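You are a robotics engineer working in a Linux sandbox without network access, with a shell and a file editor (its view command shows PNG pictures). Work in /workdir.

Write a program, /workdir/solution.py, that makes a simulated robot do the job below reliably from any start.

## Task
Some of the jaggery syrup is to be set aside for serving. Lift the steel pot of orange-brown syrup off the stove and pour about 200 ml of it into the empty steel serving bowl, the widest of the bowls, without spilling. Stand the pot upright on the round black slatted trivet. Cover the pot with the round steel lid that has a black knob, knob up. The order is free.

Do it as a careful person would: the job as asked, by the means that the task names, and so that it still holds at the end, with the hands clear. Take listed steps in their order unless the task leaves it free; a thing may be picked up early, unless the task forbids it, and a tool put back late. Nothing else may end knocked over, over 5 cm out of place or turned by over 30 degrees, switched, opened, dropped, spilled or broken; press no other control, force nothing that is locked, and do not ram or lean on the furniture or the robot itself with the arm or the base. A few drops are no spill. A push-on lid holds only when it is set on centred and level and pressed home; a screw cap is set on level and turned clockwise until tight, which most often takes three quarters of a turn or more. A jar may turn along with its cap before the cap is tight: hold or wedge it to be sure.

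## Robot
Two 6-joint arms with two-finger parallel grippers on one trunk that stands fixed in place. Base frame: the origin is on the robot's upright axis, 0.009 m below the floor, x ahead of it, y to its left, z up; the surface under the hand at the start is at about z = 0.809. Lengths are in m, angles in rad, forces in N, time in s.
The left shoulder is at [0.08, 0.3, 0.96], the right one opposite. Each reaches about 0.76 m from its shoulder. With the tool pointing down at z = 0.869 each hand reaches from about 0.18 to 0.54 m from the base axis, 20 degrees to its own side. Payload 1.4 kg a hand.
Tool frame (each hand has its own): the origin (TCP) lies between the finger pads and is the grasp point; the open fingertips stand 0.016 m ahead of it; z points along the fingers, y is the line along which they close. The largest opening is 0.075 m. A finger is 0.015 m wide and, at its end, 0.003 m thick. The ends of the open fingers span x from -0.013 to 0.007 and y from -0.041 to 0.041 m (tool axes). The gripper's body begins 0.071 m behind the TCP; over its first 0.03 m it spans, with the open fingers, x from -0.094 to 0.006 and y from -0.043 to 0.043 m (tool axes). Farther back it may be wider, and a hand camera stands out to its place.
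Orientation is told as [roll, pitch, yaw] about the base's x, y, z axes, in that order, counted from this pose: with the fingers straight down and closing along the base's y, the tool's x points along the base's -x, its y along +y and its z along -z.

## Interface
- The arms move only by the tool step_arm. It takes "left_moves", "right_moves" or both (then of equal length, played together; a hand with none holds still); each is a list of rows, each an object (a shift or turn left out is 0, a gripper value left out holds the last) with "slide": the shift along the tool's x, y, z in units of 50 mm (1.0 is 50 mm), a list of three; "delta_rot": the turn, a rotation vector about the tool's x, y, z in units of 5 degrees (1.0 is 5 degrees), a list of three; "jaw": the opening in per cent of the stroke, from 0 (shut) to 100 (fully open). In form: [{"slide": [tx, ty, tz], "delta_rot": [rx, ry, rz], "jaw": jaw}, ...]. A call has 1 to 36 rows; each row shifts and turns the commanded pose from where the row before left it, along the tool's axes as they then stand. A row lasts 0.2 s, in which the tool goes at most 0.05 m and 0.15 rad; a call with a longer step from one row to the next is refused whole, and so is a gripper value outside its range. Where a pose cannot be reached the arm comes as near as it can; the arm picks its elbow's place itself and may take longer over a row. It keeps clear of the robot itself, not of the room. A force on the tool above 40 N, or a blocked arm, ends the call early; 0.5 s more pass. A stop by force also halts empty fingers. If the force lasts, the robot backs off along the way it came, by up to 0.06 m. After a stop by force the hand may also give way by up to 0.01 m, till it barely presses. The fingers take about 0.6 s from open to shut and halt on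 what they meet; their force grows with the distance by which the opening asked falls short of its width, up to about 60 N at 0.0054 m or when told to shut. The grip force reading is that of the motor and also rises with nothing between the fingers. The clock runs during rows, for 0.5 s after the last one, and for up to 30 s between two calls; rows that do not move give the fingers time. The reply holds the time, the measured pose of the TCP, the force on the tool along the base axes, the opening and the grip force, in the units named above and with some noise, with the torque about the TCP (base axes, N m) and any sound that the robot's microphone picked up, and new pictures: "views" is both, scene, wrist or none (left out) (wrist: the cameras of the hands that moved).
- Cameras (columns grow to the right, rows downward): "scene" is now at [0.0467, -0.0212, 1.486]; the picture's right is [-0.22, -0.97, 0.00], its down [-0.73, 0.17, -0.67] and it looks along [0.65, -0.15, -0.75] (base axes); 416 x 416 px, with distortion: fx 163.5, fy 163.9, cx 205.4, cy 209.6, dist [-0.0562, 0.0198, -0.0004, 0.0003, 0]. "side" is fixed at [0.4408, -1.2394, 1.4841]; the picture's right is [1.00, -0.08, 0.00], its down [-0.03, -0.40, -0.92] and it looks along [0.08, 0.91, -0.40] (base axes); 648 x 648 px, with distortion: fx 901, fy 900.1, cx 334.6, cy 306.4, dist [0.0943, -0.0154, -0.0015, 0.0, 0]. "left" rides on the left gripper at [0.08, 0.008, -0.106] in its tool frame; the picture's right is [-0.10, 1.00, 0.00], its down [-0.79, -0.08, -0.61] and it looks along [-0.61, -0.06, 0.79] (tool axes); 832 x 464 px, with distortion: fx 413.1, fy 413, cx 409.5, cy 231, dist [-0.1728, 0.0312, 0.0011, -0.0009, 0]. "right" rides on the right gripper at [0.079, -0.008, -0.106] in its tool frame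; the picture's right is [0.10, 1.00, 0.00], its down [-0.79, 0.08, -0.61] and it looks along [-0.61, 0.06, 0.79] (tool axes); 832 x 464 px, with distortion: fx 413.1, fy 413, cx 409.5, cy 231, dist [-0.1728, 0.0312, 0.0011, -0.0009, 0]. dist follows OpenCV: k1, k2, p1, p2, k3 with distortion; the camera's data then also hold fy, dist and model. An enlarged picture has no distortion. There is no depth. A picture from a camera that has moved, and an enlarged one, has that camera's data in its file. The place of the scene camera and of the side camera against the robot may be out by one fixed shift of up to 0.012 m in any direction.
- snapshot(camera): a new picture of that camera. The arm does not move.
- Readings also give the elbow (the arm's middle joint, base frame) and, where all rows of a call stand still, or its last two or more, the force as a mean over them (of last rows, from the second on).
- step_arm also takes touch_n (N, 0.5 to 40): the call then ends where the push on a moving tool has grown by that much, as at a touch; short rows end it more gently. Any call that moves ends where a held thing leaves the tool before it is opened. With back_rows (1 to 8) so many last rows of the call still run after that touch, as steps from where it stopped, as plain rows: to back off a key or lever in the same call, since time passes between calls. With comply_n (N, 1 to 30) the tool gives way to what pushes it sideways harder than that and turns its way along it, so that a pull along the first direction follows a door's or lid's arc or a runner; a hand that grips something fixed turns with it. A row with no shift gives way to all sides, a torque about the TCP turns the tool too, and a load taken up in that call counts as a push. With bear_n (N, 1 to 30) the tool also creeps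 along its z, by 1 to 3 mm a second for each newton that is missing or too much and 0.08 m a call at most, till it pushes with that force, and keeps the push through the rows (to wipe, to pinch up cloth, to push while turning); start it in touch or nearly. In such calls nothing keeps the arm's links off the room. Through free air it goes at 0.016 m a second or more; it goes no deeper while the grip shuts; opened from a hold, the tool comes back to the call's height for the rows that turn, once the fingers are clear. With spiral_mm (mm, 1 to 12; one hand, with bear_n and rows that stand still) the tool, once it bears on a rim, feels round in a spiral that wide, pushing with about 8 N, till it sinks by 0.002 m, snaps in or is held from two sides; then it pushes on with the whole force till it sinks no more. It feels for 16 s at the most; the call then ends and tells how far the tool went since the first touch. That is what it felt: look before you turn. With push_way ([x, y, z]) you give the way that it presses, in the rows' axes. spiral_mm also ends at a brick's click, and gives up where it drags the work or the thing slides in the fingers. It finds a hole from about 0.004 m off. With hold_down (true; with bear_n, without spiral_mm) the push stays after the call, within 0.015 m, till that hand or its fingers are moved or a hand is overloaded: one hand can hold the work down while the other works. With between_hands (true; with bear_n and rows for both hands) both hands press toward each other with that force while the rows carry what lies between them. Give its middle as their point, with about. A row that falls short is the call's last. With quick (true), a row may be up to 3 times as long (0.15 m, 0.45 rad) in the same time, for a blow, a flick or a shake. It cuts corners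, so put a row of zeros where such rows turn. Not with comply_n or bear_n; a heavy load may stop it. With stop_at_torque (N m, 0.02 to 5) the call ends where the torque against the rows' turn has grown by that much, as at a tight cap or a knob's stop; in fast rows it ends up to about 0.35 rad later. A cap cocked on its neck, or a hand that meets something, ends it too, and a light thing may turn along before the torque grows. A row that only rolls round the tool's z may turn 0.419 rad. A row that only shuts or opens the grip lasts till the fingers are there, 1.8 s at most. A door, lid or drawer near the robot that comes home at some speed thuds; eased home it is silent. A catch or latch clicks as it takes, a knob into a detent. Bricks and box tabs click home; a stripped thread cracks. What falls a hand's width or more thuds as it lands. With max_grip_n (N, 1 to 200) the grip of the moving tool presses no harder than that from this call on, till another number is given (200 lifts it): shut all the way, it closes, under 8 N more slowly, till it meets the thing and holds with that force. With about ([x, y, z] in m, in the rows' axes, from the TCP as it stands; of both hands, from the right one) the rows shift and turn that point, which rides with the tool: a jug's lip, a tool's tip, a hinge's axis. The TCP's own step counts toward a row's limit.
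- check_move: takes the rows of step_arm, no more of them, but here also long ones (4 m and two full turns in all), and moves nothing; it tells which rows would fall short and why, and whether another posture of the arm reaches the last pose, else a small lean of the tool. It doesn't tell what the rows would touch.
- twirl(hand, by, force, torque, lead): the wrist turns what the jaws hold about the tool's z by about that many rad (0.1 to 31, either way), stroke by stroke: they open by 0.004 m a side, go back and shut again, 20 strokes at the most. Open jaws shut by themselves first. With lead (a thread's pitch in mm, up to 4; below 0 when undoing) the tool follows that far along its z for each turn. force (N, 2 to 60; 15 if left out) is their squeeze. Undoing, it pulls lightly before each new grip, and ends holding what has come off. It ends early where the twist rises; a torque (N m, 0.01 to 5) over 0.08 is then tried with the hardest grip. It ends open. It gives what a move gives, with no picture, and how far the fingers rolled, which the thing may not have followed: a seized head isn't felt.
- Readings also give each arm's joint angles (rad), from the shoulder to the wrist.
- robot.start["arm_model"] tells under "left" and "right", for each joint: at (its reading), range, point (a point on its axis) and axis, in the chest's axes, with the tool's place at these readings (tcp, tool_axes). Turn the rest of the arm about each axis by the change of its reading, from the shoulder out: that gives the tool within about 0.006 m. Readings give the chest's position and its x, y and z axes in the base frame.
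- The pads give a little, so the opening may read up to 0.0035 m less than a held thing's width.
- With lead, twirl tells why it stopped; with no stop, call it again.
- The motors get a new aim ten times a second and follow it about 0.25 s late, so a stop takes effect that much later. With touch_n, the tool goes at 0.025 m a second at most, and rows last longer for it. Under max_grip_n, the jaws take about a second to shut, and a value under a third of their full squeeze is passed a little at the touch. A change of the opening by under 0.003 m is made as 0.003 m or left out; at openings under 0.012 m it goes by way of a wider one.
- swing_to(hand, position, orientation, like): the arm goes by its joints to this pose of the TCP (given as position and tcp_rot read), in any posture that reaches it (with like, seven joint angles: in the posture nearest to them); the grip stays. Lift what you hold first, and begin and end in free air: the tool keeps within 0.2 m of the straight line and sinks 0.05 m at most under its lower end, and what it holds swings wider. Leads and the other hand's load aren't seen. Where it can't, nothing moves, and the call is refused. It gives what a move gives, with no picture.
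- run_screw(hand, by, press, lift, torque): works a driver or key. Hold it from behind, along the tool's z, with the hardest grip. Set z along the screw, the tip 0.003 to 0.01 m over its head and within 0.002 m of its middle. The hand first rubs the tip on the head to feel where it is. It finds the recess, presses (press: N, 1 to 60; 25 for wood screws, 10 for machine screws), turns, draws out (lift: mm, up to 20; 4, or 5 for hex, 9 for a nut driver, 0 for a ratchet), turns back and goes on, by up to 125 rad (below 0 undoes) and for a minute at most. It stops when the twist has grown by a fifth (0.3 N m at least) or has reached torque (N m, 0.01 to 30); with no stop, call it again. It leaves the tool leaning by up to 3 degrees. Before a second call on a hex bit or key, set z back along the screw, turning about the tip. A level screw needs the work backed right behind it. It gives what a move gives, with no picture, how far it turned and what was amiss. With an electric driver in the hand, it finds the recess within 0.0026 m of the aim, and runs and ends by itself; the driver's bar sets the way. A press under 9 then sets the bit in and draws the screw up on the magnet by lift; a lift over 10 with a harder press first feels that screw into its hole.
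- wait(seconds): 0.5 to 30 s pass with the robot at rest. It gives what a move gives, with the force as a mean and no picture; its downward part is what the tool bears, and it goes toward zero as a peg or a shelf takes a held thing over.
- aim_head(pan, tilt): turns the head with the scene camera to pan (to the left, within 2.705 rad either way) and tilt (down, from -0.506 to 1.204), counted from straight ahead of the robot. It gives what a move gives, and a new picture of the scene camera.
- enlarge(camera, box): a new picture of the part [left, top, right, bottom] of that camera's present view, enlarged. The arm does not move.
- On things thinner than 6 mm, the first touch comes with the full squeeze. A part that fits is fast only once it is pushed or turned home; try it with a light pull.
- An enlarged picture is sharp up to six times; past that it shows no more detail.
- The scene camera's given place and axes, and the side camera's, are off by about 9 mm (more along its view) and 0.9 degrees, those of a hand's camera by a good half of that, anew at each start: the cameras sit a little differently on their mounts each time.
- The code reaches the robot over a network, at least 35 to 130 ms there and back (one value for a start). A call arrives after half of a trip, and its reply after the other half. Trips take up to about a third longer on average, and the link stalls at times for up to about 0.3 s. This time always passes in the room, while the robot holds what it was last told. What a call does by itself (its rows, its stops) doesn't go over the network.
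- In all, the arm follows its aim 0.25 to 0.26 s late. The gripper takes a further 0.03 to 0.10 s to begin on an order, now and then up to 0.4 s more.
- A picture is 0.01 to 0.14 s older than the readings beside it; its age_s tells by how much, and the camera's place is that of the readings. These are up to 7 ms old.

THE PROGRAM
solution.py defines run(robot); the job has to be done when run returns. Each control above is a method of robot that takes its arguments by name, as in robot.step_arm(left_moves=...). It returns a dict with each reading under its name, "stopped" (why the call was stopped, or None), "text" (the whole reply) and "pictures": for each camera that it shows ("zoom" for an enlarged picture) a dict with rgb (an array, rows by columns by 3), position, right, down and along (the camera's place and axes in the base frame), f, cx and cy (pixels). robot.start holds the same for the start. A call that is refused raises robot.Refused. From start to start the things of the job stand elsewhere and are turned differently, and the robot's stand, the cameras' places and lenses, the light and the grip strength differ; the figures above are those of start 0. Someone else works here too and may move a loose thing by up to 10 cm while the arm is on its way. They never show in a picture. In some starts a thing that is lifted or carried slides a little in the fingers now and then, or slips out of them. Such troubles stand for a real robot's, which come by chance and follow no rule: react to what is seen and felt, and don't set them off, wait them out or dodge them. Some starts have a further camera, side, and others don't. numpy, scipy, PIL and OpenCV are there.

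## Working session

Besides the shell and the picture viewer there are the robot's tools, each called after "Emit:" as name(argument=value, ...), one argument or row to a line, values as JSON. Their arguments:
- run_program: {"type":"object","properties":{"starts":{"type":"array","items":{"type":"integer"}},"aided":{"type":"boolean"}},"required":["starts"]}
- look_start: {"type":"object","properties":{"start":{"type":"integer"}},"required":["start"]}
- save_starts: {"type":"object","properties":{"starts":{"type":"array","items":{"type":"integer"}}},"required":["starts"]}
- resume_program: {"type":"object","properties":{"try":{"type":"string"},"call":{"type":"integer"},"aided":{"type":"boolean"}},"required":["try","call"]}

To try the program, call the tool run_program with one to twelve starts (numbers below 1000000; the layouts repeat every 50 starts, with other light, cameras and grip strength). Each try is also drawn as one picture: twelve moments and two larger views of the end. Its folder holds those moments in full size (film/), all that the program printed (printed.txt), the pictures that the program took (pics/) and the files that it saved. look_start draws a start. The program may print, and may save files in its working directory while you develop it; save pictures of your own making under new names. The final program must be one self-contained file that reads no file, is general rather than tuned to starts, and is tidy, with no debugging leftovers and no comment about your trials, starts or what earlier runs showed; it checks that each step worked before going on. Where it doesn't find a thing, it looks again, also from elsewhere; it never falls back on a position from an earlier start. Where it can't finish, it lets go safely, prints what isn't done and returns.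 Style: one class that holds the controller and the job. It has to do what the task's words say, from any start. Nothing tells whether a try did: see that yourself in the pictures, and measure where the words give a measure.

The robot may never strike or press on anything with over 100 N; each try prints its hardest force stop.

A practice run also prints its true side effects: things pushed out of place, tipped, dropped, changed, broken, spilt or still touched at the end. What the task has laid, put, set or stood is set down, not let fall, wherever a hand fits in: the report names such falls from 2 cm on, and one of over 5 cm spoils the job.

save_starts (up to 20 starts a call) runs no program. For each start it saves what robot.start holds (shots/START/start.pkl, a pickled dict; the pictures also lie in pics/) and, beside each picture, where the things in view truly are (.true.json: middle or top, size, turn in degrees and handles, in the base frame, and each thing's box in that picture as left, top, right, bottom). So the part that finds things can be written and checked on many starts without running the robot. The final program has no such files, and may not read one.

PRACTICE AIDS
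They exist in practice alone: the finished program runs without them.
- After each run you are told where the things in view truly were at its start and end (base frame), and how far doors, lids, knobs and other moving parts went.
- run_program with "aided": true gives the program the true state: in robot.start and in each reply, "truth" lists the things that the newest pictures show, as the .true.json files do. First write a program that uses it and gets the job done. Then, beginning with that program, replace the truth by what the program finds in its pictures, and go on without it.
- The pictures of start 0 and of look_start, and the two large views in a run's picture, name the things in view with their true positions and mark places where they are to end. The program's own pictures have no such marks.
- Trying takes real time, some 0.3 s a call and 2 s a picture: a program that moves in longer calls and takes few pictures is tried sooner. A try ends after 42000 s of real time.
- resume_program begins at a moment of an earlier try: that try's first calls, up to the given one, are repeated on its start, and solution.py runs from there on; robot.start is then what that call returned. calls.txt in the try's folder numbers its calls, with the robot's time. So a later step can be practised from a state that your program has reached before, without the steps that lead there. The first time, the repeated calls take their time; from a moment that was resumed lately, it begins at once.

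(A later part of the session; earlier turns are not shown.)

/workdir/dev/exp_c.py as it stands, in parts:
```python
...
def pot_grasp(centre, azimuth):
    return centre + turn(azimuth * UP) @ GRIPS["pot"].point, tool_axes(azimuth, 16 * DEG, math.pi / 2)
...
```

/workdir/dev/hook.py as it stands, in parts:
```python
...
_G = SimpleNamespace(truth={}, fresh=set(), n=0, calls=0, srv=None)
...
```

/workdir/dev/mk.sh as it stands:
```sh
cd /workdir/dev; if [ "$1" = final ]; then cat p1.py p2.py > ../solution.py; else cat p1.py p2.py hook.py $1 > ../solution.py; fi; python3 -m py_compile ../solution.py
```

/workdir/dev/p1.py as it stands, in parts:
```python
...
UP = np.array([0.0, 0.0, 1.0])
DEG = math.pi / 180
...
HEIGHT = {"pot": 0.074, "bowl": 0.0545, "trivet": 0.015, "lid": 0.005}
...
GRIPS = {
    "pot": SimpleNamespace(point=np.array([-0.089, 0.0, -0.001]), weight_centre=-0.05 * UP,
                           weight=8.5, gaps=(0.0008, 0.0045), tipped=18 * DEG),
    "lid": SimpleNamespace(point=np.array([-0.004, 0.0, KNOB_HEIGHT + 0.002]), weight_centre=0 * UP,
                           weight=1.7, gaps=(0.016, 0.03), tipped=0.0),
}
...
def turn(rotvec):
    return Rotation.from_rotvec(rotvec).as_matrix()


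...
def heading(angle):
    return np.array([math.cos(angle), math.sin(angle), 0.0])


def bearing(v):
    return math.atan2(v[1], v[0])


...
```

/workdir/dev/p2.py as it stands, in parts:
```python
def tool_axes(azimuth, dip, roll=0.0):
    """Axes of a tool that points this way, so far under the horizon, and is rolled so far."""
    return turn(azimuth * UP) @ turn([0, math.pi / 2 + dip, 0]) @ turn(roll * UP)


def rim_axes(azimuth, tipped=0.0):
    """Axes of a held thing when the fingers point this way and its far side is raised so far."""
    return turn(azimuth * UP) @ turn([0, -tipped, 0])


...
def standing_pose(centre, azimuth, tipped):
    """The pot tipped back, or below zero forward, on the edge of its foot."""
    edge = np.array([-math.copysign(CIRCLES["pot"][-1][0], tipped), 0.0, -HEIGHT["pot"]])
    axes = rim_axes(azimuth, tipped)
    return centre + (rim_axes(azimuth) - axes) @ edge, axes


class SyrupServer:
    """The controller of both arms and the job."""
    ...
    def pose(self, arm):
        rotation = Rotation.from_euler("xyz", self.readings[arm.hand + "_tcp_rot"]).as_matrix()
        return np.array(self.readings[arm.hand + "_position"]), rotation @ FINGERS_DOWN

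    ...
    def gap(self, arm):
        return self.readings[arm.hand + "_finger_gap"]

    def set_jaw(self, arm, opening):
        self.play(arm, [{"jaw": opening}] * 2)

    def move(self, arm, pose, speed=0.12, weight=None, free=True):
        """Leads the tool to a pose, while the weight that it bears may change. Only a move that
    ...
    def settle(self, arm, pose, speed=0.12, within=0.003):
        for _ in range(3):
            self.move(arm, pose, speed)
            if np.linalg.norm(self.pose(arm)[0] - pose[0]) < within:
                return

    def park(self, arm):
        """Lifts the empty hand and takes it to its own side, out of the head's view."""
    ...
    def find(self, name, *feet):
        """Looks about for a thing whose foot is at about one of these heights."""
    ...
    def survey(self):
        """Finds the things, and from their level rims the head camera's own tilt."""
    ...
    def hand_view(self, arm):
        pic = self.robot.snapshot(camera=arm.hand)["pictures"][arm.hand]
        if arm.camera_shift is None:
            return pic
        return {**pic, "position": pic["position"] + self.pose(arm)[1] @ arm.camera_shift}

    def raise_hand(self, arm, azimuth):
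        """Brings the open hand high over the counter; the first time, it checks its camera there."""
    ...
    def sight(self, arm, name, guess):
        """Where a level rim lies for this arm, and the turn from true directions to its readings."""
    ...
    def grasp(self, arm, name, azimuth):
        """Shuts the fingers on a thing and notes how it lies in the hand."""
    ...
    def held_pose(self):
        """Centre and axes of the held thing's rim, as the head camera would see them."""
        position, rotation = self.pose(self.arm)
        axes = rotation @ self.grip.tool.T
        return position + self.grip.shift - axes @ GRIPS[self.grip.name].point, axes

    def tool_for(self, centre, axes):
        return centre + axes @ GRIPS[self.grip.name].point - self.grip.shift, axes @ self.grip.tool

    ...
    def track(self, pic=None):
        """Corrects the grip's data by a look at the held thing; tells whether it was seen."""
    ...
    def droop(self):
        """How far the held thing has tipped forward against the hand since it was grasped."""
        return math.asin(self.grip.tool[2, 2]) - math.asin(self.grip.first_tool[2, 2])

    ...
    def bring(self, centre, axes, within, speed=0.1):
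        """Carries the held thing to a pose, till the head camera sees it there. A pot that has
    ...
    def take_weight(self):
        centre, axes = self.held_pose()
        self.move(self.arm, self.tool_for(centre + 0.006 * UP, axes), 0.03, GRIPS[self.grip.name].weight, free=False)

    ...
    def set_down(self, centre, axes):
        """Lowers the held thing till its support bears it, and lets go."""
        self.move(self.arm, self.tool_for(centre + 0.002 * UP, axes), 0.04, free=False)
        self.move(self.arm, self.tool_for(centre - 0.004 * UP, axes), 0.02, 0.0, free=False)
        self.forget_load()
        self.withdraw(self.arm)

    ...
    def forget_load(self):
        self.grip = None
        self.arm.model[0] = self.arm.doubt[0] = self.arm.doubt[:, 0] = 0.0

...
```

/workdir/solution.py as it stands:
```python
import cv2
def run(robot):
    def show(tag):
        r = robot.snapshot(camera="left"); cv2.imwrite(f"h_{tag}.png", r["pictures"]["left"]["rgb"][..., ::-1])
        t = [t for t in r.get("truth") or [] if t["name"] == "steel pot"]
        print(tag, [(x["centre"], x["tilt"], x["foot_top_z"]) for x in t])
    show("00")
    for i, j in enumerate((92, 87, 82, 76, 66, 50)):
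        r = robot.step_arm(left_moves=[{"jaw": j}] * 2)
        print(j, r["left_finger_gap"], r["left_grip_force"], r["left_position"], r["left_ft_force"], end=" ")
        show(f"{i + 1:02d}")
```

View /tmp/m.png

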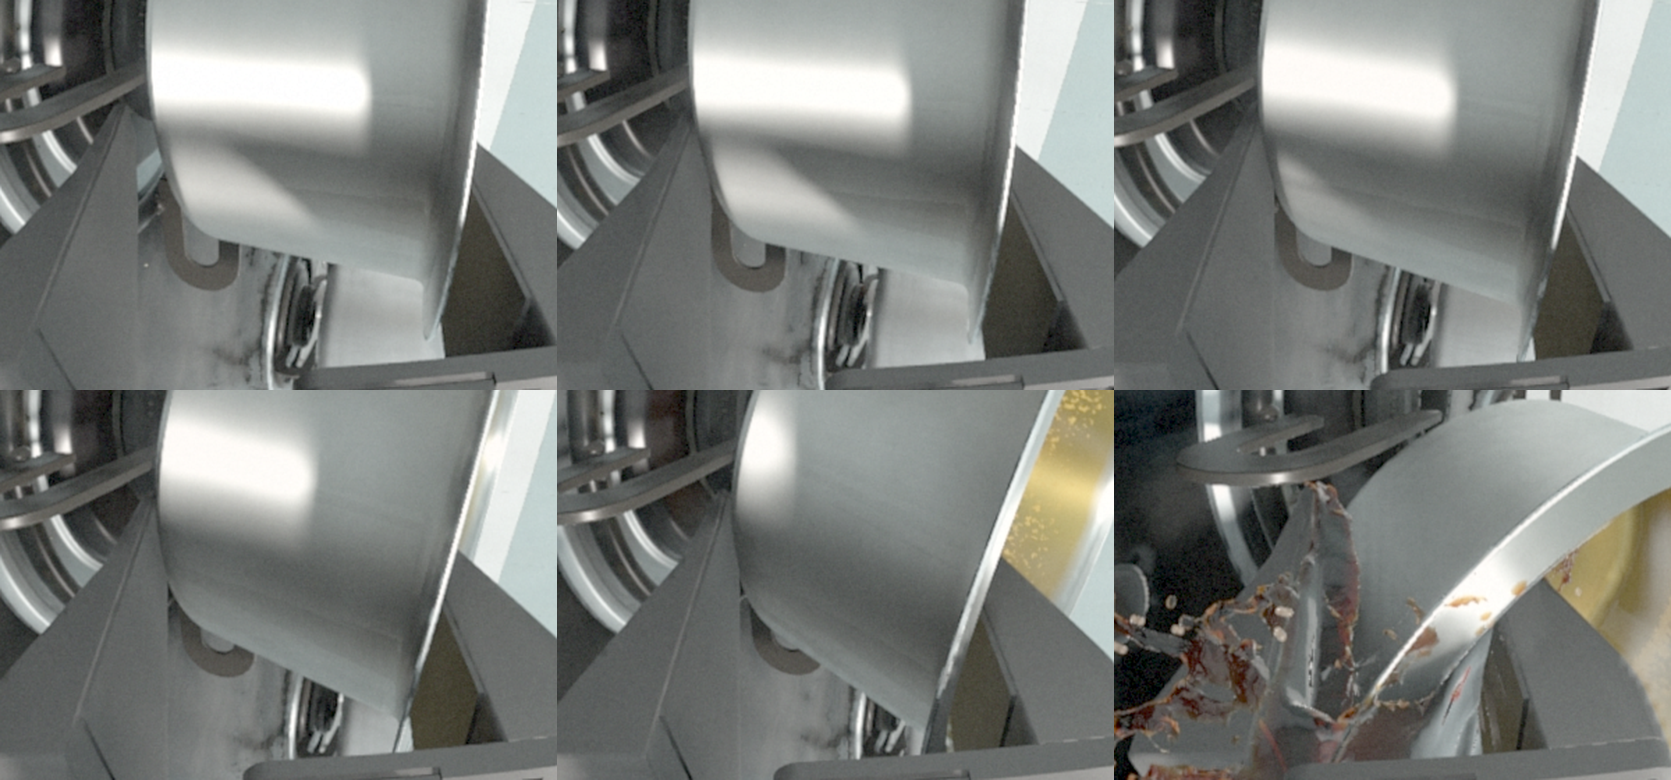

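```bash
cd /workdir; python3 - <<'EOF'
import glob,re
for d in sorted(glob.glob('runs/0[012]*')):
    n=int(d[5:8])
    if n<9 or n>27: continue
    try: L=open(d+'/log.txt').read().split('\n')
    except: continue
    out=[];last=None;ph=''
    for l in L:
        if l.startswith('>> '): ph=l.split()[1]
        if ph in('cover_pot','take_lid'): break
        m=re.search(r'#(\d+) mv.*W ([\d.]+).*gap ([\d.]+)',l)
        if m and float(m[2])>3 and m[3]!=last:
            g=round(float(m[3])*1e4)
            if last is None or abs(g-round(float(last)*1e4))>1: out.append(f'{g}@{m[1]}{ph[:4]}(W{m[2]})'); last=m[3]
        m=re.search(r'!! (\d+) .*row (\d+).*left the tool',l)
        if m: out.append(f'LOST@{m[1]}r{m[2]}{ph[:5]}'); break
    lid=[re.search(r'!! (\d+) .*row (\d+)',l).group(2) for l in L[L.index(l):] if 'left the tool' in l] if ph in('cover_pot','take_lid') else []
    print(d[5:].replace('_start',' '),' '.join(out),('LID'+str(lid)) if lid else '')
EOF
```

```text
009 0 29@30lift(W8.5) 
009 1 26@30lift(W8.5) 
009 11 28@29lift(W8.5) 
009 3 30@28lift(W8.5) 
009 4 28@28lift(W8.5) 
009 5 26@28lift(W8.5) 29@29lift(W8.6) 
009 6 29@29lift(W8.5) 32@33lift(W8.6) 
009 7 29@30lift(W8.5) 33@39carr(W9.1) 
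010 1 26@30lift(W8.5) 30@31lift(W8.8) 26@70carr(W8.7) 
010 2 26@30lift(W8.5) 
011 10 27@29lift(W8.5) 30@36carr(W8.1) 
011 11 27@29lift(W8.5) 
011 2 26@29lift(W8.5) 
011 3 26@29lift(W8.5) 30@30lift(W8.1) 
011 4 28@29lift(W8.5) 32@34lift(W8.3) 
011 5 26@29lift(W8.5) 29@30lift(W8.2) 
011 6 29@29lift(W8.5) 
011 7 29@29lift(W8.5) 51@48carr(W8.6) 53@49carr(W8.3) 55@58carr(W8.7) 53@68carr(W8.6) 44@69set_(W8.6) 
011 8 27@29lift(W8.5) 30@31lift(W6.8) LOST@37r10carry 
011 9 26@29lift(W8.5) LOST@43r7carry 
012 12  
012 13  
012 14  
012 7  
012 8  LID['8']
012 9  
020 13 30@29lift(W8.5) 33@30lift(W8.4) 30@51carr(W7.6) 26@92carr(W5.5) 
020 17 26@29lift(W8.5) 
020 2 30@30lift(W8.5) 26@61carr(W6.8) 
020 20 28@30lift(W8.5) 25@73carr(W4.9) 
020 23 30@30lift(W8.5) 32@48carr(W7.4) 30@52carr(W7.7) 32@56carr(W7.4) 30@57carr(W7.5) 28@66carr(W6.0) 
020 7 29@30lift(W8.5) 31@31lift(W8.6) 29@52carr(W7.7) 26@60carr(W6.7) 
020 8 30@29lift(W8.5) 32@30lift(W8.4) 35@34lift(W8.4) 38@45carr(W8.6) 35@48carr(W8.5) 30@50carr(W8.7) 27@58carr(W7.8) 
020 9 29@30lift(W8.5) 
021 20  
022 15 27@29lift(W8.5) 29@30lift(W8.7) 
022 20 25@29lift(W8.5) 28@30lift(W8.6) 
022 21 26@28lift(W8.5) 28@29lift(W8.7) 26@45carr(W8.6) LOST@47r14carry 
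022 23 30@29lift(W8.5) 
022 28 27@28lift(W8.5) 30@29lift(W8.3) 
022 4 28@28lift(W8.5) 
023 15 27@29lift(W8.5) 29@30lift(W8.7) 
023 21 26@28lift(W8.5) 28@29lift(W8.3) 
024 20  
025 0 29@30lift(W8.5) 
025 11 28@31lift(W8.5) 
025 19 27@39lift(W8.5) 
025 20 25@31lift(W8.5) 28@32lift(W8.7) 
025 21 26@30lift(W8.5) 28@31lift(W8.4) 
025 28 27@30lift(W8.5) 30@31lift(W8.6) 
026 51 26@31lift(W8.5) 29@32lift(W8.8) 31@40carr(W8.2) 29@44carr(W8.4) 26@54carr(W7.9) 
026 53 28@30lift(W8.5) 31@31lift(W8.6) LOST@32r6lift 
026 55 28@30lift(W8.5) LID['6']
026 56 30@30lift(W8.5) 26@65carr(W5.6) 30@69tip_(W5.5) 
026 61 27@31lift(W8.5) 38@104carr(W4.3) LOST@106r9carry 
026 62 28@30lift(W8.5) 
026 66 27@31lift(W8.5) 29@32lift(W8.3) 27@48carr(W7.6) 
026 68 26@32lift(W8.5) 29@33lift(W8.2) 26@55carr(W7.8) 
026 72 29@31lift(W8.5) 32@38carr(W8.5) 36@41carr(W8.1) 29@47carr(W8.2) 
026 74 28@30lift(W8.5) 25@63carr(W6.9) 
026 75 28@30lift(W8.5) 
026 77 27@30lift(W8.5) 
027 53 29@30take(W8.5) 34@31take(W8.8) LOST@39r22carry 
027 68 29@34take(W8.5) 31@43carr(W8.8) 
027 7 29@31take(W8.5) 31@40carr(W8.0) 51@58carr(W6.0) 
027 8 30@30take(W8.5) 32@31take(W8.6) 35@39carr(W8.1) 38@46carr(W8.3) LOST@47r8carry 
027 9 29@31take(W8.5) 
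```

```bash
cd /workdir; for d in 013_start9 014_start9 015_start9 016_start9 017_start10 018_start9 019_start9; do echo "== $d $(wc -l < runs/$d/solution.py)"; tail -n 22 runs/$d/printed.txt | cut -c1-150 | head -22; done | head -130; cat dev/e4.py | cut -c1-200 | tail -30
```

```text
== 013_start9 12
68.6 [0.3163, -0.2117, 1.0562] 0.0026 54.1 None
69.6 [0.3163, -0.2117, 1.0562] 0.0026 53.9 None
70.7 [0.3163, -0.2117, 1.0562] 0.0026 54.0 None
71.7 [0.3163, -0.2117, 1.0562] 0.0026 53.5 None
72.8 [0.3163, -0.2117, 1.0562] 0.0026 53.6 None
73.8 [0.3163, -0.2117, 1.0562] 0.0026 54.2 None
74.9 [0.3163, -0.2117, 1.0562] 0.0026 54.3 None
75.9 [0.3163, -0.2117, 1.0562] 0.0026 54.0 None
77.0 [0.3163, -0.2117, 1.0562] 0.0026 54.3 None
78.0 [0.3163, -0.2117, 1.0562] 0.0026 53.8 None
79.0 [0.3163, -0.2117, 1.0562] 0.0026 54.1 None
80.1 [0.3163, -0.2117, 1.0562] 0.0026 53.6 None
82.5 [0.3226, -0.2258, 1.0736] 0.0 41.4 stopped in row 8 (left hand): the held thing left the tool; the commanded pose is now the measured one
== 014_start9 10
68.5 [0.3159, -0.2074, 1.0453] 0.0026 54.3 None
69.4 [0.3161, -0.2005, 1.0389] 0.0026 53.7 None
70.4 [0.3157, -0.1939, 1.041] 0.0026 53.5 None
71.3 [0.3141, -0.1847, 1.0373] 0.0026 54.2 None
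72.3 [0.314, -0.1779, 1.0372] 0.0026 54.4 None
73.2 [0.3137, -0.1695, 1.0379] 0.0026 54.3 None
74.2 [0.3136, -0.1619, 1.0355] 0.0026 54.0 None
75.1 [0.3134, -0.1535, 1.0345] 0.0026 54.1 None
76.0 [0.3119, -0.1455, 1.0334] 0.0026 54.1 None
77.0 [0.3126, -0.1377, 1.0317] 0.0026 54.6 None
77.9 [0.3124, -0.1282, 1.0312] 0.0026 54.3 None
78.9 [0.3131, -0.1212, 1.0294] 0.0026 54.1 None
79.8 [0.3122, -0.1135, 1.0281] 0.0026 53.9 None
80.8 [0.3119, -0.1048, 1.0275] 0.0026 53.4 None
81.7 [0.3125, -0.0969, 1.0262] 0.0026 54.1 None
82.7 [0.3117, -0.0888, 1.0245] 0.0026 54.4 None
== 015_start9 11
69.9 [0.3537, -0.1565, 1.0264] 0.0026 54.3 None
72.2 [0.3151, -0.2121, 1.0571] 0.0026 54.5 None
74.6 [0.3551, -0.1564, 1.026] 0.0026 54.0 None
76.9 [0.3155, -0.2123, 1.0581] 0.0026 54.1 None
79.3 [0.3542, -0.1566, 1.0284] 0.0026 54.0 None
81.6 [0.3162, -0.2118, 1.0587] 0.0026 54.3 None
== 016_start9 11
-0.07 34 74.9 [0.3199, -0.2265, 0.9951] 0.0026 54.3 None
0.07 34 82.2 [0.3165, -0.2156, 1.0381] 0.0026 54.5 None
0.04 9 84.6 [0.316, -0.2088, 1.0757] 0.0026 53.5 None
-0.04 9 86.9 [0.3158, -0.2141, 1.0637] 0.0026 54.2 None
0.07 9 89.3 [0.3133, -0.205, 1.1062] 0.0026 54.4 None
-0.07 9 91.6 [0.3151, -0.2139, 1.065] 0.0026 53.9 None
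0.07 6 93.4 [0.3126, -0.2042, 1.1095] 0.0026 54.4 None
-0.07 6 95.1 [0.3152, -0.214, 1.0615] 0.0026 53.8 None
0.07 4 96.5 [0.3118, -0.2056, 1.1143] 0.0026 54.1 None
-0.07 4 97.8 [0.3136, -0.2137, 1.0626] 0.0062 53.7 None
== 017_start10 11
-0.07 9 68.5 [0.3107, -0.2835, 1.003] 0.003 56.6 None
0.07 9 70.8 [0.3082, -0.2737, 1.0494] 0.003 56.9 None
0.07 6 72.6 [0.3027, -0.2653, 1.1187] 0.003 57.0 None
-0.07 6 74.4 [0.3056, -0.2718, 1.0737] 0.003 56.6 None
0.07 4 75.7 [0.3026, -0.2627, 1.1228] 0.003 57.0 None
-0.07 4 77.1 [0.3059, -0.2717, 1.0725] 0.003 56.6 None
0.1 4 78.5 [0.303, -0.2596, 1.1555] 0.003 56.7 None
-0.1 4 79.8 [0.3061, -0.2713, 1.0736] 0.003 56.9 None
0.12 4 81.2 [0.3004, -0.2547, 1.1812] 0.003 56.8 None
-0.12 4 82.5 [0.3043, -0.2717, 1.0723] 0.003 57.1 None
0.09 3 83.7 [0.3014, -0.2598, 1.1471] 0.003 57.2 None
-0.09 3 85.0 [0.3065, -0.2737, 1.0736] 0.003 57.1 None
0.09 2 86.0 [0.3031, -0.2613, 1.1442] 0.003 56.8 None
-0.09 2 86.9 [0.3061, -0.2718, 1.0736] 0.003 56.9 None
== 018_start9 14
67.5 [ -6. -23.  89.] dip 9.1 1 0.0026 None
71.1 [ -5. -20.  85.] dip -6.3 15 0.0026 None
-0.07 9 73.5 [  1. -22.  84.] dip -6.3 14 0.0026 None
0.07 9 75.9 [  1. -23.  84.] dip -6.7 15 0.0029 None
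0.07 6 77.7 [  1. -22.  85.] dip -6.0 14 0.0029 None
-0.07 6 79.5 [  0. -21.  84.] dip -7.0 15 0.0029 None
0.07 4 80.9 [  1. -22.  85.] dip -6.5 15 0.0029 None
-0.07 4 82.3 [ -0. -21.  84.] dip -6.6 15 0.0029 None
-0.07 9 84.8 [  2. -21.  83.] dip -6.3 14 0.0029 None
0.07 9 87.2 [  2. -23.  84.] dip -6.6 15 0.0029 None
0.07 6 89.0 [  0. -22.  85.] dip -6.0 14 0.0029 None
-0.07 6 90.8 [  0. -21.  84.] dip -7.0 15 0.0029 None
0.07 4 92.2 [  0. -22.  84.] dip -6.4 14 0.0029 None
-0.07 4 93.6 [ -1. -21.  84.] dip -6.7 15 0.0029 None
-0.07 9 96.0 [  1. -21.  84.] dip -6.2 14 0.0029 None
0.07 9 98.4 [  3. -23.  85.] dip -6.8 15 0.0029 None
0.07 6 100.2 [  1. -22.  85.] dip -5.9 14 0.0029 None
-0.07 6 102.0 [ -0. -22.  83.] dip -6.9 15 0.0029 None
0.07 4 103.4 [  1. -22.  85.] dip -6.4 14 0.0029 None
-0.07 4 104.8 [  0. -22.  83.] dip -6.8 15 0.0029 None
== 019_start9 12
-0.08 24 72.9 0.0026 None
0.08 24 77.2 0.0 stopped in row 18 (left hand): the held thing left the tool; the commanded pose is now the measured one
def run(robot):
    rad = math.radians
    D = Dev(robot); T = D.truth
    for h, s in (('right', -1), ('left', 1)):
        D.move(h, [0.38, 0.3 * s, 0.99], step=0.045)
        D.swing(h, [0.08, 0.62 * s, 1.05], tool_R(1.5 * s, 1.2, 0))
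    sc = D.take(robot.aim_head(pan=0.0, tilt=0.88), 'head')['pictures']['scene']
    pot = np.array(T['steel pot']['centre']); bowl = np.array(T['steel serving bowl']['centre'])
    lid = np.array(T['steel pot lid']['centre']); tri = np.array(T['trivet']['centre'])
    for n, P in (('pot', pot + [0, 0, .037]), ('bowl', bowl), ('lid', lid), ('trivet', tri)):
        D.zoom('scene', sc, P, 0.16, n)
    h = 'left'
    az = math.atan2(lid[1] - 0.3, lid[0] - 0.06); R = tool_R(az, rad(55), 0)
    D.swing(h, lid + [0, 0, 0.07] - 0.02 * heading(az), R); D.snap(h, 'wlid')
    D.move(h, lid + [0, 0, 0.2], step=0.045)
    for h, s in (('left', 1), ('right', -1)):
        az = math.atan2(pot[1] - 0.3 * s, pot[0] - 0.06); top = pot + [0, 0, 0.037]
        D.swing(h, np.array([0.06, 0.3 * s, 1.15]) + heading(az) * 0.48, tool_R(az, rad(25), 0)); D.snap(h, 'tips' + h)
        R = tool_R(az, rad(10), math.pi / 2); g = top - heading(az) * 0.089
        D.swing(h, g - R[:, 2] * 0.06 + R[:, 0] * 0.04 + [0, 0, 0.03], R); D.snap(h, 'look' + h)
        D.move(h, g - R[:, 2] * 0.04); D.snap(h, 'near' + h)
        if h == 'left':
            D.move(h, g - R[:, 2] * 0.15, step=0.045); D.swing(h, [0.08, 0.62 * s, 1.05], tool_R(1.5 * s, 1.2, 0))
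```

```bash
cd /workdir; cat > dev/exp_yaw.py <<'EOF'

def _run(self):
    self.park(self.arm); self.survey()
    arm = self.arm; out = []
    for psi in (0, -30, 30, -65, 65, 0):
        psi *= DEG
        pot = self.find("pot", self.burner[2]).centre
        fa = bearing(pot - arm.shoulder); az = fa - psi
        local = turn([0, 11 * DEG, 0]) @ tool_axes(psi, 0, math.pi / 2)
        corner = np.array([0.0 if psi == 0 else (-0.010 if psi > 0 else 0.006), 0, 0.016 if abs(psi) < 1 else 0.012])
        GRIPS["pot"].point = np.array([-0.0733, 0, -0.004]) - local @ corner
        self.raise_hand(arm, fa)
        position, rotation = pot + turn(fa * UP) @ [-0.089, 0, 0], tool_axes(fa, 10 * DEG, math.pi / 2)
        self.move(arm, (position + rotation @ [0.04, 0, -0.08] + 0.05 * UP, rotation), 0.2)
        centre, skew = self.sight(arm, "pot", pot)
        position, rotation = centre + turn(az * UP) @ GRIPS["pot"].point, skew @ turn(az * UP) @ local
        self.set_jaw(arm, 50)
        self.settle(arm, (position - 0.03 * heading(az) - 0.03 * heading(fa) + 0.008 * UP, rotation))
        self.settle(arm, (position - 0.025 * heading(az) + 0.004 * UP, rotation))
        self.move(arm, (position, rotation), 0.06, free=False)
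        self.set_jaw(arm, 16)
        self.move(arm, (position + 0.007 * heading(az), rotation), 0.04, free=False)
        self.grasp(arm, "pot", az)
        g0 = self.gap(arm); f0 = self.readings["left_grip_force"]
        c = self.held_pose()[0]; pushed = (c - pot) @ heading(az)
        self.hand_view(arm)
        self.take_weight()
        home = self.burner + HEIGHT["pot"] * UP
        self.bring(home + 0.012 * UP, rim_axes(az), 0.004)
        row = f"PSI {psi / DEG:.0f} pushed {pushed * 1000:.0f} g0 {g0} f0 {f0} droop {self.droop() / DEG:.1f} g {self.gap(arm)}:"
        for n in range(56, 20, -2):
            self.readings = self.robot.step_arm(left_moves=[{"jaw": 0}] * 3, max_grip_n=n)
            row += f" {self.readings['left_grip_force']:.0f}/{self.gap(arm) * 1e4:.0f}"
            if not 0.001 < self.gap(arm) < g0 + 0.001: break
        print(row); out.append(row)
        self.move(arm, self.tool_for(home - 0.002 * UP, rim_axes(az)), 0.03, 0.0, free=False)
        self.forget_load()
        self.readings = self.robot.step_arm(left_moves=[{"jaw": 50}] * 3, max_grip_n=200)
        p, R = self.pose(arm)
        self.move(arm, (p - 0.04 * heading(az) - 0.02 * heading(fa), R))
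        self.move(arm, (p - 0.04 * heading(az) - 0.08 * heading(fa) + 0.05 * UP, R))
    for r in out: print("Do", r)
SyrupServer.run = _run
EOF
sh dev/mk.sh exp_yaw.py
```

```text
(no output)
```

Emit:
run_program(
  starts=[2,53],
  aided=true,
)

```text
start 2: the program ran to its end; ended at 349 s after 228 calls; force stops 0; side effects: none; picture: runs/030_start2/film.png
truly, at the start (base frame, m): steel pot middle [0.781, 0.081, 0.987], turned -87.0 degrees; steel serving bowl middle [0.441, -0.152, 0.832], turned -23.0 degrees; trivet middle [0.545, 0.074, 0.812], turned -144.0 degrees; steel pot lid middle [0.48, 0.284, 0.818], turned -87.0 degrees; right burner knob middle [0.654, -0.317, 0.86], turned to 0.0 degrees (shut 0.0, open 170.0); wire strainer middle [0.604, 0.434, 0.829], turned -84.0 degrees; rear burner knob middle [0.644, -0.152, 0.86], turned to 0.0 degrees (shut 0.0, open 170.0); pot tongs middle [0.711, 0.344, 0.81], turned -79.0 degrees; tongs arm middle [0.73, 0.333, 0.812], turned to 9.0 degrees (shut 0.0, open 32.0); left burner knob middle [0.635, 0.012, 0.86], turned to 0.0 degrees (shut 0.0, open 170.0); pan support middle [0.806, -0.368, 0.929], turned -87.0 degrees; burner head middle [0.806, -0.368, 0.922], turned -87.0 degrees; pressure cooker middle [0.786, -0.429, 1.008], turned -109.0 degrees; burner head middle [0.781, 0.081, 0.922], turned -87.0 degrees; pan support middle [0.782, 0.079, 0.929], turned -87.0 degrees; small steel bowl middle [0.805, 0.468, 0.824], turned -87.0 degrees
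truly, at the end (base frame, m): steel pot middle [0.781, 0.082, 0.987], turned -88.0 degrees; steel serving bowl middle [0.441, -0.152, 0.832], turned -23.0 degrees; trivet middle [0.545, 0.074, 0.812], turned -144.0 degrees; steel pot lid middle [0.48, 0.284, 0.818], turned -87.0 degrees; left burner knob middle [0.635, 0.012, 0.86], turned to 0.0 degrees (shut 0.0, open 170.0); burner head middle [0.781, 0.081, 0.922], turned -87.0 degrees; pan support middle [0.783, 0.078, 0.929], turned -86.0 degrees; pot tongs middle [0.711, 0.344, 0.81], turned -79.0 degrees; tongs arm middle [0.73, 0.333, 0.812], turned to 9.0 degrees (shut 0.0, open 32.0); rear burner knob middle [0.644, -0.152, 0.86], turned to 0.0 degrees (shut 0.0, open 170.0); wire strainer middle [0.604, 0.434, 0.829], turned -84.0 degrees
truly, parts that move: right burner knob turns from 0 (shut) to 170 (open) degrees: 0 at the start, 0 to 0 on the way, 0 at the end; rear burner knob turns from 0 (shut) to 170 (open) degrees: 0 at the start, 0 to 0 on the way, 0 at the end; tongs arm turns from 0 (shut) to 32 (open) degrees: 9 at the start, 9 to 9 on the way, 9 at the end; left burner knob turns from 0 (shut) to 170 (open) degrees: 0 at the start, 0 to 0 on the way, 0 at the end
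Do PSI 0 pushed 0 g0 0.0026 f0 51.9 droop 4.6 g 0.0026: 51/26 52/26 52/26 52/26 52/26 52/26 52/26 53/26 52/26 34/43
Do PSI -30 pushed -0 g0 0.0026 f0 52.0 droop 4.9 g 0.003: 52/30 52/30 52/30 52/30 52/30 52/30 52/30 53/30 52/30 33/59
Do PSI 30 pushed 0 g0 0.003 f0 51.6 droop 5.4 g 0.003: 52/30 52/30 52/30 52/30 52/30 52/30 52/30 52/30 52/30 33/53
Do PSI -65 pushed -0 g0 0.0026 f0 51.8 droop 3.8 g 0.003: 52/30 52/30 52/30 52/30 53/30 52/30 52/30 52/30 52/30 34/50
Do PSI 65 pushed 0 g0 0.003 f0 52.1 droop 5.2 g 0.0033: 52/33 51/33 52/33 52/33 52/33 52/33 52/33 52/33 52/33 34/50
Do PSI 0 pushed 9 g0 0.0026 f0 51.8 droop 4.3 g 0.0026: 52/26 52/26 52/26 52/26 52/26 52/26 52/26 52/26 51/26 32/40

start 53: the program ran to its end; ended at 346 s after 226 calls; force stops 0; side effects: none; picture: runs/030_start53/film.png
truly, at the start (base frame, m): steel pot middle [0.763, 0.018, 0.988], turned -88.0 degrees; steel serving bowl middle [0.417, -0.213, 0.834], turned 150.0 degrees; trivet middle [0.403, -0.019, 0.814], turned 170.0 degrees; steel pot lid middle [0.368, 0.26, 0.82], turned -152.0 degrees; wire strainer middle [0.597, 0.376, 0.831], turned -85.0 degrees; right burner knob middle [0.625, -0.376, 0.861], turned to 0.0 degrees (shut 0.0, open 170.0); rear burner knob middle [0.62, -0.211, 0.861], turned to 0.0 degrees (shut 0.0, open 170.0); pot tongs middle [0.7, 0.283, 0.812], turned -80.0 degrees; tongs arm middle [0.72, 0.272, 0.814], turned to 9.0 degrees (shut 0.0, open 32.0); left burner knob middle [0.615, -0.046, 0.861], turned to 0.0 degrees (shut 0.0, open 170.0); pan support middle [0.776, -0.432, 0.931], turned -88.0 degrees; small steel bowl middle [0.74, 0.523, 0.826], turned -88.0 degrees; small steel bowl middle [0.798, 0.404, 0.826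], turned -88.0 degrees; pressure cooker middle [0.753, -0.491, 1.009], turned -110.0 degrees
truly, at the end (base frame, m): steel pot middle [0.763, 0.015, 0.989], turned -93.0 degrees; steel serving bowl middle [0.417, -0.213, 0.834], turned 150.0 degrees; trivet middle [0.403, -0.019, 0.814], turned 170.0 degrees; steel pot lid middle [0.368, 0.26, 0.82], turned -152.0 degrees; burner head middle [0.763, 0.018, 0.924], turned -88.0 degrees; pan support middle [0.765, 0.014, 0.931], turned -88.0 degrees; left burner knob middle [0.615, -0.046, 0.861], turned to 0.0 degrees (shut 0.0, open 170.0); pot tongs middle [0.7, 0.283, 0.812], turned -80.0 degrees; tongs arm middle [0.72, 0.272, 0.814], turned to 9.0 degrees (shut 0.0, open 32.0); rear burner knob middle [0.62, -0.211, 0.861], turned to 0.0 degrees (shut 0.0, open 170.0); wire strainer middle [0.597, 0.376, 0.831], turned -85.0 degrees
truly, parts that move: right burner knob turns from 0 (shut) to 170 (open) degrees: 0 at the start, 0 to 0 on the way, 0 at the end; rear burner knob turns from 0 (shut) to 170 (open) degrees: 0 at the start, 0 to 0 on the way, 0 at the end; tongs arm turns from 0 (shut) to 32 (open) degrees: 9 at the start, 9 to 9 on the way, 9 at the end; left burner knob turns from 0 (shut) to 170 (open) degrees: 0 at the start, 0 to 0 on the way, 0 at the end
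Do PSI 0 pushed -0 g0 0.0028 f0 49.9 droop 6.0 g 0.0033: 51/33 50/33 50/33 50/33 50/33 50/33 50/33 51/33 50/34 50/33 33/58
Do PSI -30 pushed 0 g0 0.0027 f0 50.1 droop 5.0 g 0.0028: 50/29 50/29 50/29 50/29 50/29 50/29 50/29 50/29 50/29 50/29 34/59
Do PSI 30 pushed -0 g0 0.003 f0 50.1 droop 6.1 g 0.0032: 50/32 50/32 50/32 50/32 50/32 50/32 50/32 50/32 50/32 50/32 33/50
Do PSI -65 pushed 0 g0 0.0027 f0 50.4 droop 2.9 g 0.0032: 50/32 50/32 50/32 50/32 50/33 49/33 50/33 50/33 50/33 50/33 30/54
Do PSI 65 pushed -0 g0 0.0029 f0 49.7 droop 7.5 g 0.0048: 50/48
Do PSI 0 pushed 0 g0 0.0028 f0 49.9 droop 6.1 g 0.0033: 50/33 50/33 50/33 50/33 50/33 50/33 50/33 50/33 50/33 50/33 32/69
```

```bash
cd /workdir; cat > dev/exp_az.py <<'EOF'

def _run(self):
    self.park(self.arm); self.survey()
    arm = self.arm; out = []
    pot = self.find("pot", self.burner[2]).centre.copy()
    fa = bearing(pot - arm.shoulder)
    self.raise_hand(arm, fa)
    for az in fa + np.arange(-18, 19, 3) * DEG:
        position, rotation = pot_grasp(pot, az)
        self.move(arm, (position + rotation @ [0.04, 0, -0.08] + 0.05 * UP, rotation), 0.2)
        centre, skew = self.sight(arm, "pot", pot)
        position, rotation = pot_grasp(centre, az)
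        self.settle(arm, (position - 0.035 * rotation[:, 2], skew @ rotation))
        self.move(arm, (position, skew @ rotation), 0.06, free=False)
        self.set_jaw(arm, 16)
        self.move(arm, (position + 0.007 * heading(az), skew @ rotation), 0.04, free=False)
        self.things["pot"].centre = pot + 0.004 * heading(az)
        self.grasp(arm, "pot", az)
        g0 = self.gap(arm); t = _G.truth['steel pot']; yaw = t['yaw']; c0 = np.array(t['centre'])
        self.take_weight()
        self.move(arm, self.tool_for(standing_pose(pot + 0.012 * UP, az, 14 * DEG)[0], rim_axes(az, 18 * DEG)), 0.08)
        self.track()
        row = f"{az / DEG - yaw - 90:.0f}:{g0 * 1e4:.0f}>{self.gap(arm) * 1e4:.0f}d{self.droop() / DEG:.1f}"
        print(row); out.append(row)
        self.move(arm, self.tool_for(pot + 0.008 * UP, rim_axes(az)), 0.08)
        self.set_down(pot, rim_axes(az))
    print("Do", " ".join(out))
SyrupServer.run = _run
EOF
sh dev/mk.sh exp_az.py
```

```text
(no output)
```

Emit:
run_program(
  starts=[53,8],
  aided=true,
)

```text
start 53: the program ran to its end; ended at 438 s after 244 calls; force stops 0; side effects: none; picture: runs/031_start53/film.png
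truly, at the start (base frame, m): steel pot middle [0.763, 0.018, 0.988], turned -88.0 degrees; steel serving bowl middle [0.417, -0.213, 0.834], turned 150.0 degrees; trivet middle [0.403, -0.019, 0.814], turned 170.0 degrees; steel pot lid middle [0.368, 0.26, 0.82], turned -152.0 degrees; wire strainer middle [0.597, 0.376, 0.831], turned -85.0 degrees; right burner knob middle [0.625, -0.376, 0.861], turned to 0.0 degrees (shut 0.0, open 170.0); rear burner knob middle [0.62, -0.211, 0.861], turned to 0.0 degrees (shut 0.0, open 170.0); pot tongs middle [0.7, 0.283, 0.812], turned -80.0 degrees; tongs arm middle [0.72, 0.272, 0.814], turned to 9.0 degrees (shut 0.0, open 32.0); left burner knob middle [0.615, -0.046, 0.861], turned to 0.0 degrees (shut 0.0, open 170.0); pan support middle [0.776, -0.432, 0.931], turned -88.0 degrees; small steel bowl middle [0.74, 0.523, 0.826], turned -88.0 degrees; small steel bowl middle [0.798, 0.404, 0.826], turned -88.0 degrees; pressure cooker middle [0.753, -0.491, 1.009], turned -110.0 degrees
truly, at the end (base frame, m): steel pot middle [0.765, 0.011, 0.989], turned -97.0 degrees; steel serving bowl middle [0.417, -0.213, 0.834], turned 150.0 degrees; trivet middle [0.403, -0.019, 0.814], turned 170.0 degrees; steel pot lid middle [0.368, 0.26, 0.82], turned -152.0 degrees; burner head middle [0.763, 0.018, 0.924], turned -88.0 degrees; pan support middle [0.765, 0.014, 0.931], turned -88.0 degrees; left burner knob middle [0.615, -0.046, 0.861], turned to 0.0 degrees (shut 0.0, open 170.0); rear burner knob middle [0.62, -0.211, 0.861], turned to 0.0 degrees (shut 0.0, open 170.0); pot tongs middle [0.7, 0.283, 0.812], turned -80.0 degrees; tongs arm middle [0.72, 0.272, 0.814], turned to 9.0 degrees (shut 0.0, open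 32.0); burner head middle [0.875, -0.204, 0.924], turned -88.0 degrees; pan support middle [0.875, -0.205, 0.931], turned -88.0 degrees; right burner knob middle [0.625, -0.376, 0.861], turned to 0.0 degrees (shut 0.0, open 170.0); wire strainer middle [0.597, 0.376, 0.831], turned -85.0 degrees
truly, parts that move: right burner knob turns from 0 (shut) to 170 (open) degrees: 0 at the start, 0 to 0 on the way, 0 at the end; rear burner knob turns from 0 (shut) to 170 (open) degrees: 0 at the start, 0 to 0 on the way, 0 at the end; tongs arm turns from 0 (shut) to 32 (open) degrees: 9 at the start, 9 to 9 on the way, 9 at the end; left burner knob turns from 0 (shut) to 170 (open) degrees: 0 at the start, 0 to 0 on the way, 0 at the end
Do -42:27>29d4.1 -39:28>31d3.9 -38:28>30d3.7 -35:29>30d3.9 -30:26>32d6.0 -25:27>30d5.1 -21:28>30d3.6 -18:27>29d3.6 -16:27>28d3.2 -13:26>32d5.7 -10:27>33d6.4 -7:28>34d5.4 0:27>29d3.7

start 8: the program ran to its end; ended at 358 s after 198 calls; force stops 0; side effects: none; picture: runs/031_start8/film.png
truly, at the start (base frame, m): steel pot middle [0.748, -0.098, 0.986], turned -91.0 degrees; steel serving bowl middle [0.418, -0.386, 0.831], turned 110.0 degrees; trivet middle [0.459, -0.092, 0.812], turned 62.0 degrees; steel pot lid middle [0.389, 0.189, 0.817], turned -22.0 degrees; rear burner knob middle [0.596, -0.32, 0.859], turned to 0.0 degrees (shut 0.0, open 170.0); wire strainer middle [0.597, 0.267, 0.828], turned -88.0 degrees; left burner knob middle [0.598, -0.155, 0.859], turned to 0.0 degrees (shut 0.0, open 170.0); right burner knob middle [0.593, -0.485, 0.859], turned to 0.0 degrees (shut 0.0, open 170.0); pot tongs middle [0.697, 0.17, 0.809], turned -83.0 degrees; tongs arm middle [0.716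, 0.158, 0.811], turned to 9.0 degrees (shut 0.0, open 32.0); small steel bowl middle [0.747, 0.408, 0.823], turned -91.0 degrees; burner head middle [0.748, -0.098, 0.922], turned -91.0 degrees; pan support middle [0.75, -0.1, 0.928], turned -91.0 degrees; small steel bowl middle [0.8, 0.287, 0.823], turned -91.0 degrees; pan support middle [0.742, -0.548, 0.928], turned -91.0 degrees; steel plate middle [0.66, 0.639, 0.814], turned -91.0 degrees
truly, at the end (base frame, m): steel pot middle [0.729, -0.085, 0.986], turned -101.0 degrees; steel serving bowl middle [0.418, -0.386, 0.831], turned 110.0 degrees; trivet middle [0.459, -0.092, 0.812], turned 62.0 degrees; steel pot lid middle [0.389, 0.189, 0.817], turned -22.0 degrees; burner head middle [0.748, -0.098, 0.922], turned -91.0 degrees; pan support middle [0.75, -0.101, 0.928], turned -90.0 degrees; left burner knob middle [0.598, -0.155, 0.859], turned to 0.0 degrees (shut 0.0, open 170.0); rear burner knob middle [0.596, -0.32, 0.859], turned to 0.0 degrees (shut 0.0, open 170.0); pot tongs middle [0.697, 0.17, 0.809], turned -83.0 degrees; tongs arm middle [0.716, 0.158, 0.811], turned to 9.0 degrees (shut 0.0, open 32.0); burner head middle [0.851, -0.324, 0.922], turned -91.0 degrees; pan support middle [0.851, -0.325, 0.928], turned -91.0 degrees
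truly, parts that move: rear burner knob turns from 0 (shut) to 170 (open) degrees: 0 at the start, 0 to 0 on the way, 0 at the end; left burner knob turns from 0 (shut) to 170 (open) degrees: 0 at the start, 0 to 0 on the way, 0 at the end; right burner knob turns from 0 (shut) to 170 (open) degrees: 0 at the start, 0 to 0 on the way, 0 at the end; tongs arm turns from 0 (shut) to 32 (open) degrees: 9 at the start, 9 to 9 on the way, 9 at the end
   !! 198 step_arm stopped in row 11 (left hand): the held thing left the tool; the commanded pose is now the measured one []
Traceback (most recent call last):
RuntimeError: the load left the fingers
```

```bash
cd /workdir; grep -E '^-?[0-9]+:[0-9]+>' runs/031_start8/log.txt | tr '\n' ' '; echo; grep -B9 -m1 'left the tool' runs/031_start8/log.txt | sed -E 's/ dq \[[^]]*\] s \[[^]]*\]//' | cut -c1-170
python3 - <<'EOF'
import glob,re,math
rows=[]
for d in sorted(glob.glob('runs/02[0-7]*')):
    try: T=open(d+'/log.txt').read()
    except: continue
    m=re.search(r">> grasp # \d+ \['pot', (?:np.float64\()?([-\d.]+)",T)
    if not m: continue
    rest=T[m.end():]; y=re.search(r'yaw ([-\d.]+)',rest)
    if not y: continue
    g=[round(float(x)*1e4) for x in re.findall(r'mv l.*gap ([\d.]+)',rest)[:7]]
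    rel=math.degrees(float(m[1]))-float(y[1])-90
    rows.append((round(rel),d[5:].replace('_start',':'),g[0],max(g)))
print(sorted(rows))
EOF
```

```text
-46:27>30d4.4 -42:27>30d4.0 -39:27>30d4.1 -35:27>30d4.2 -32:27>30d5.5 -28:27>30d5.6 -24:30>59d18.4 -21:27>30d4.2 -18:27>62d21.9 -16:27>30d6.3 
    #189 mv l t342.2 to [0.591 -0.006 1.073] room 27 err [0 1 2] W 0.0 F [7.6, -6.9, -0.5] gap 0.0597
  #190 fit pot [0.7522 -0.1047 1.0146] d [15 -7 4] n [1.8 2.3] lean 2.9 seen 0.76 TRUE [0.749, -0.103, 0.986] tilt 0 yaw -96.0 [0.949, 1.023]
    #191 mv l t344.9 to [0.637 -0.063 1.021] room 30 err [-1 0 1] W 0.0 F [-7.3, 6.1, -0.2] gap 0.0597
    #192 mv l t347.6 to [0.67 -0.074 1.015] room 18 err [-2 -1 -0] W 0.0 F [-7.3, 5.6, -0.5] gap 0.0597
    #194 mv l t351.0 to [0.676 -0.076 1.015] room 12 err [-3 -1 -1] W 0.0 F [-8.7, 5.4, 0.9] gap 0.0122
>> grasp # 194 ['pot', np.float64(-0.3211054879400474)]
  #196 fit pot [0.7434 -0.1049 1.0103] d [2 -6 -0] n [0 0.1] lean 0.1 seen 0.50 TRUE [0.753, -0.105, 0.987] tilt 1 yaw -96.0 [0.948, 1.025]
>> take_weight # 196 []
    #197 mv l t354.6 to [0.674 -0.077 1.022] room 11 err [1 1 8] W 8.5 F [11.3, -8.4, -10.1] gap 0.003
   !! 198 step_arm stopped in row 11 (left hand): the held thing left the tool; the commanded pose is now the measured one []
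[(-40, '026:68', 26, 29), (-40, '027:68', 29, 31), (-37, '025:0', 29, 29), (-36, '022:15', 27, 29), (-36, '023:15', 27, 29), (-34, '026:74', 28, 28), (-32, '025:11', 28, 29), (-31, '022:21', 26, 29), (-31, '023:21', 26, 29), (-31, '025:21', 26, 28), (-31, '026:72', 29, 36), (-29, '027:8', 30, 35), (-28, '020:20', 28, 28), (-28, '020:8', 30, 38), (-28, '022:28', 27, 30), (-28, '025:28', 27, 30), (-27, '022:20', 25, 28), (-27, '025:20', 25, 28), (-26, '026:56', 30, 30), (-26, '026:66', 27, 29), (-25, '020:7', 29, 31), (-25, '026:51', 26, 31), (-25, '026:53', 28, 31), (-24, '025:19', 27, 27), (-24, '027:53', 29, 34), (-24, '027:7', 29, 31), (-23, '020:23', 30, 30), (-23, '026:55', 28, 28), (-22, '022:23', 30, 30), (-21, '020:13', 30, 33), (-21, '020:2', 30, 30), (-21, '026:62', 28, 29), (-20, '020:17', 26, 26), (-20, '020:9', 29, 29), (-20, '022:4', 28, 28), (-20, '026:75', 28, 28), (-20, '027:9', 29, 29), (-19, '026:77', 27, 27), (-14, '026:61', 27, 27)]
```

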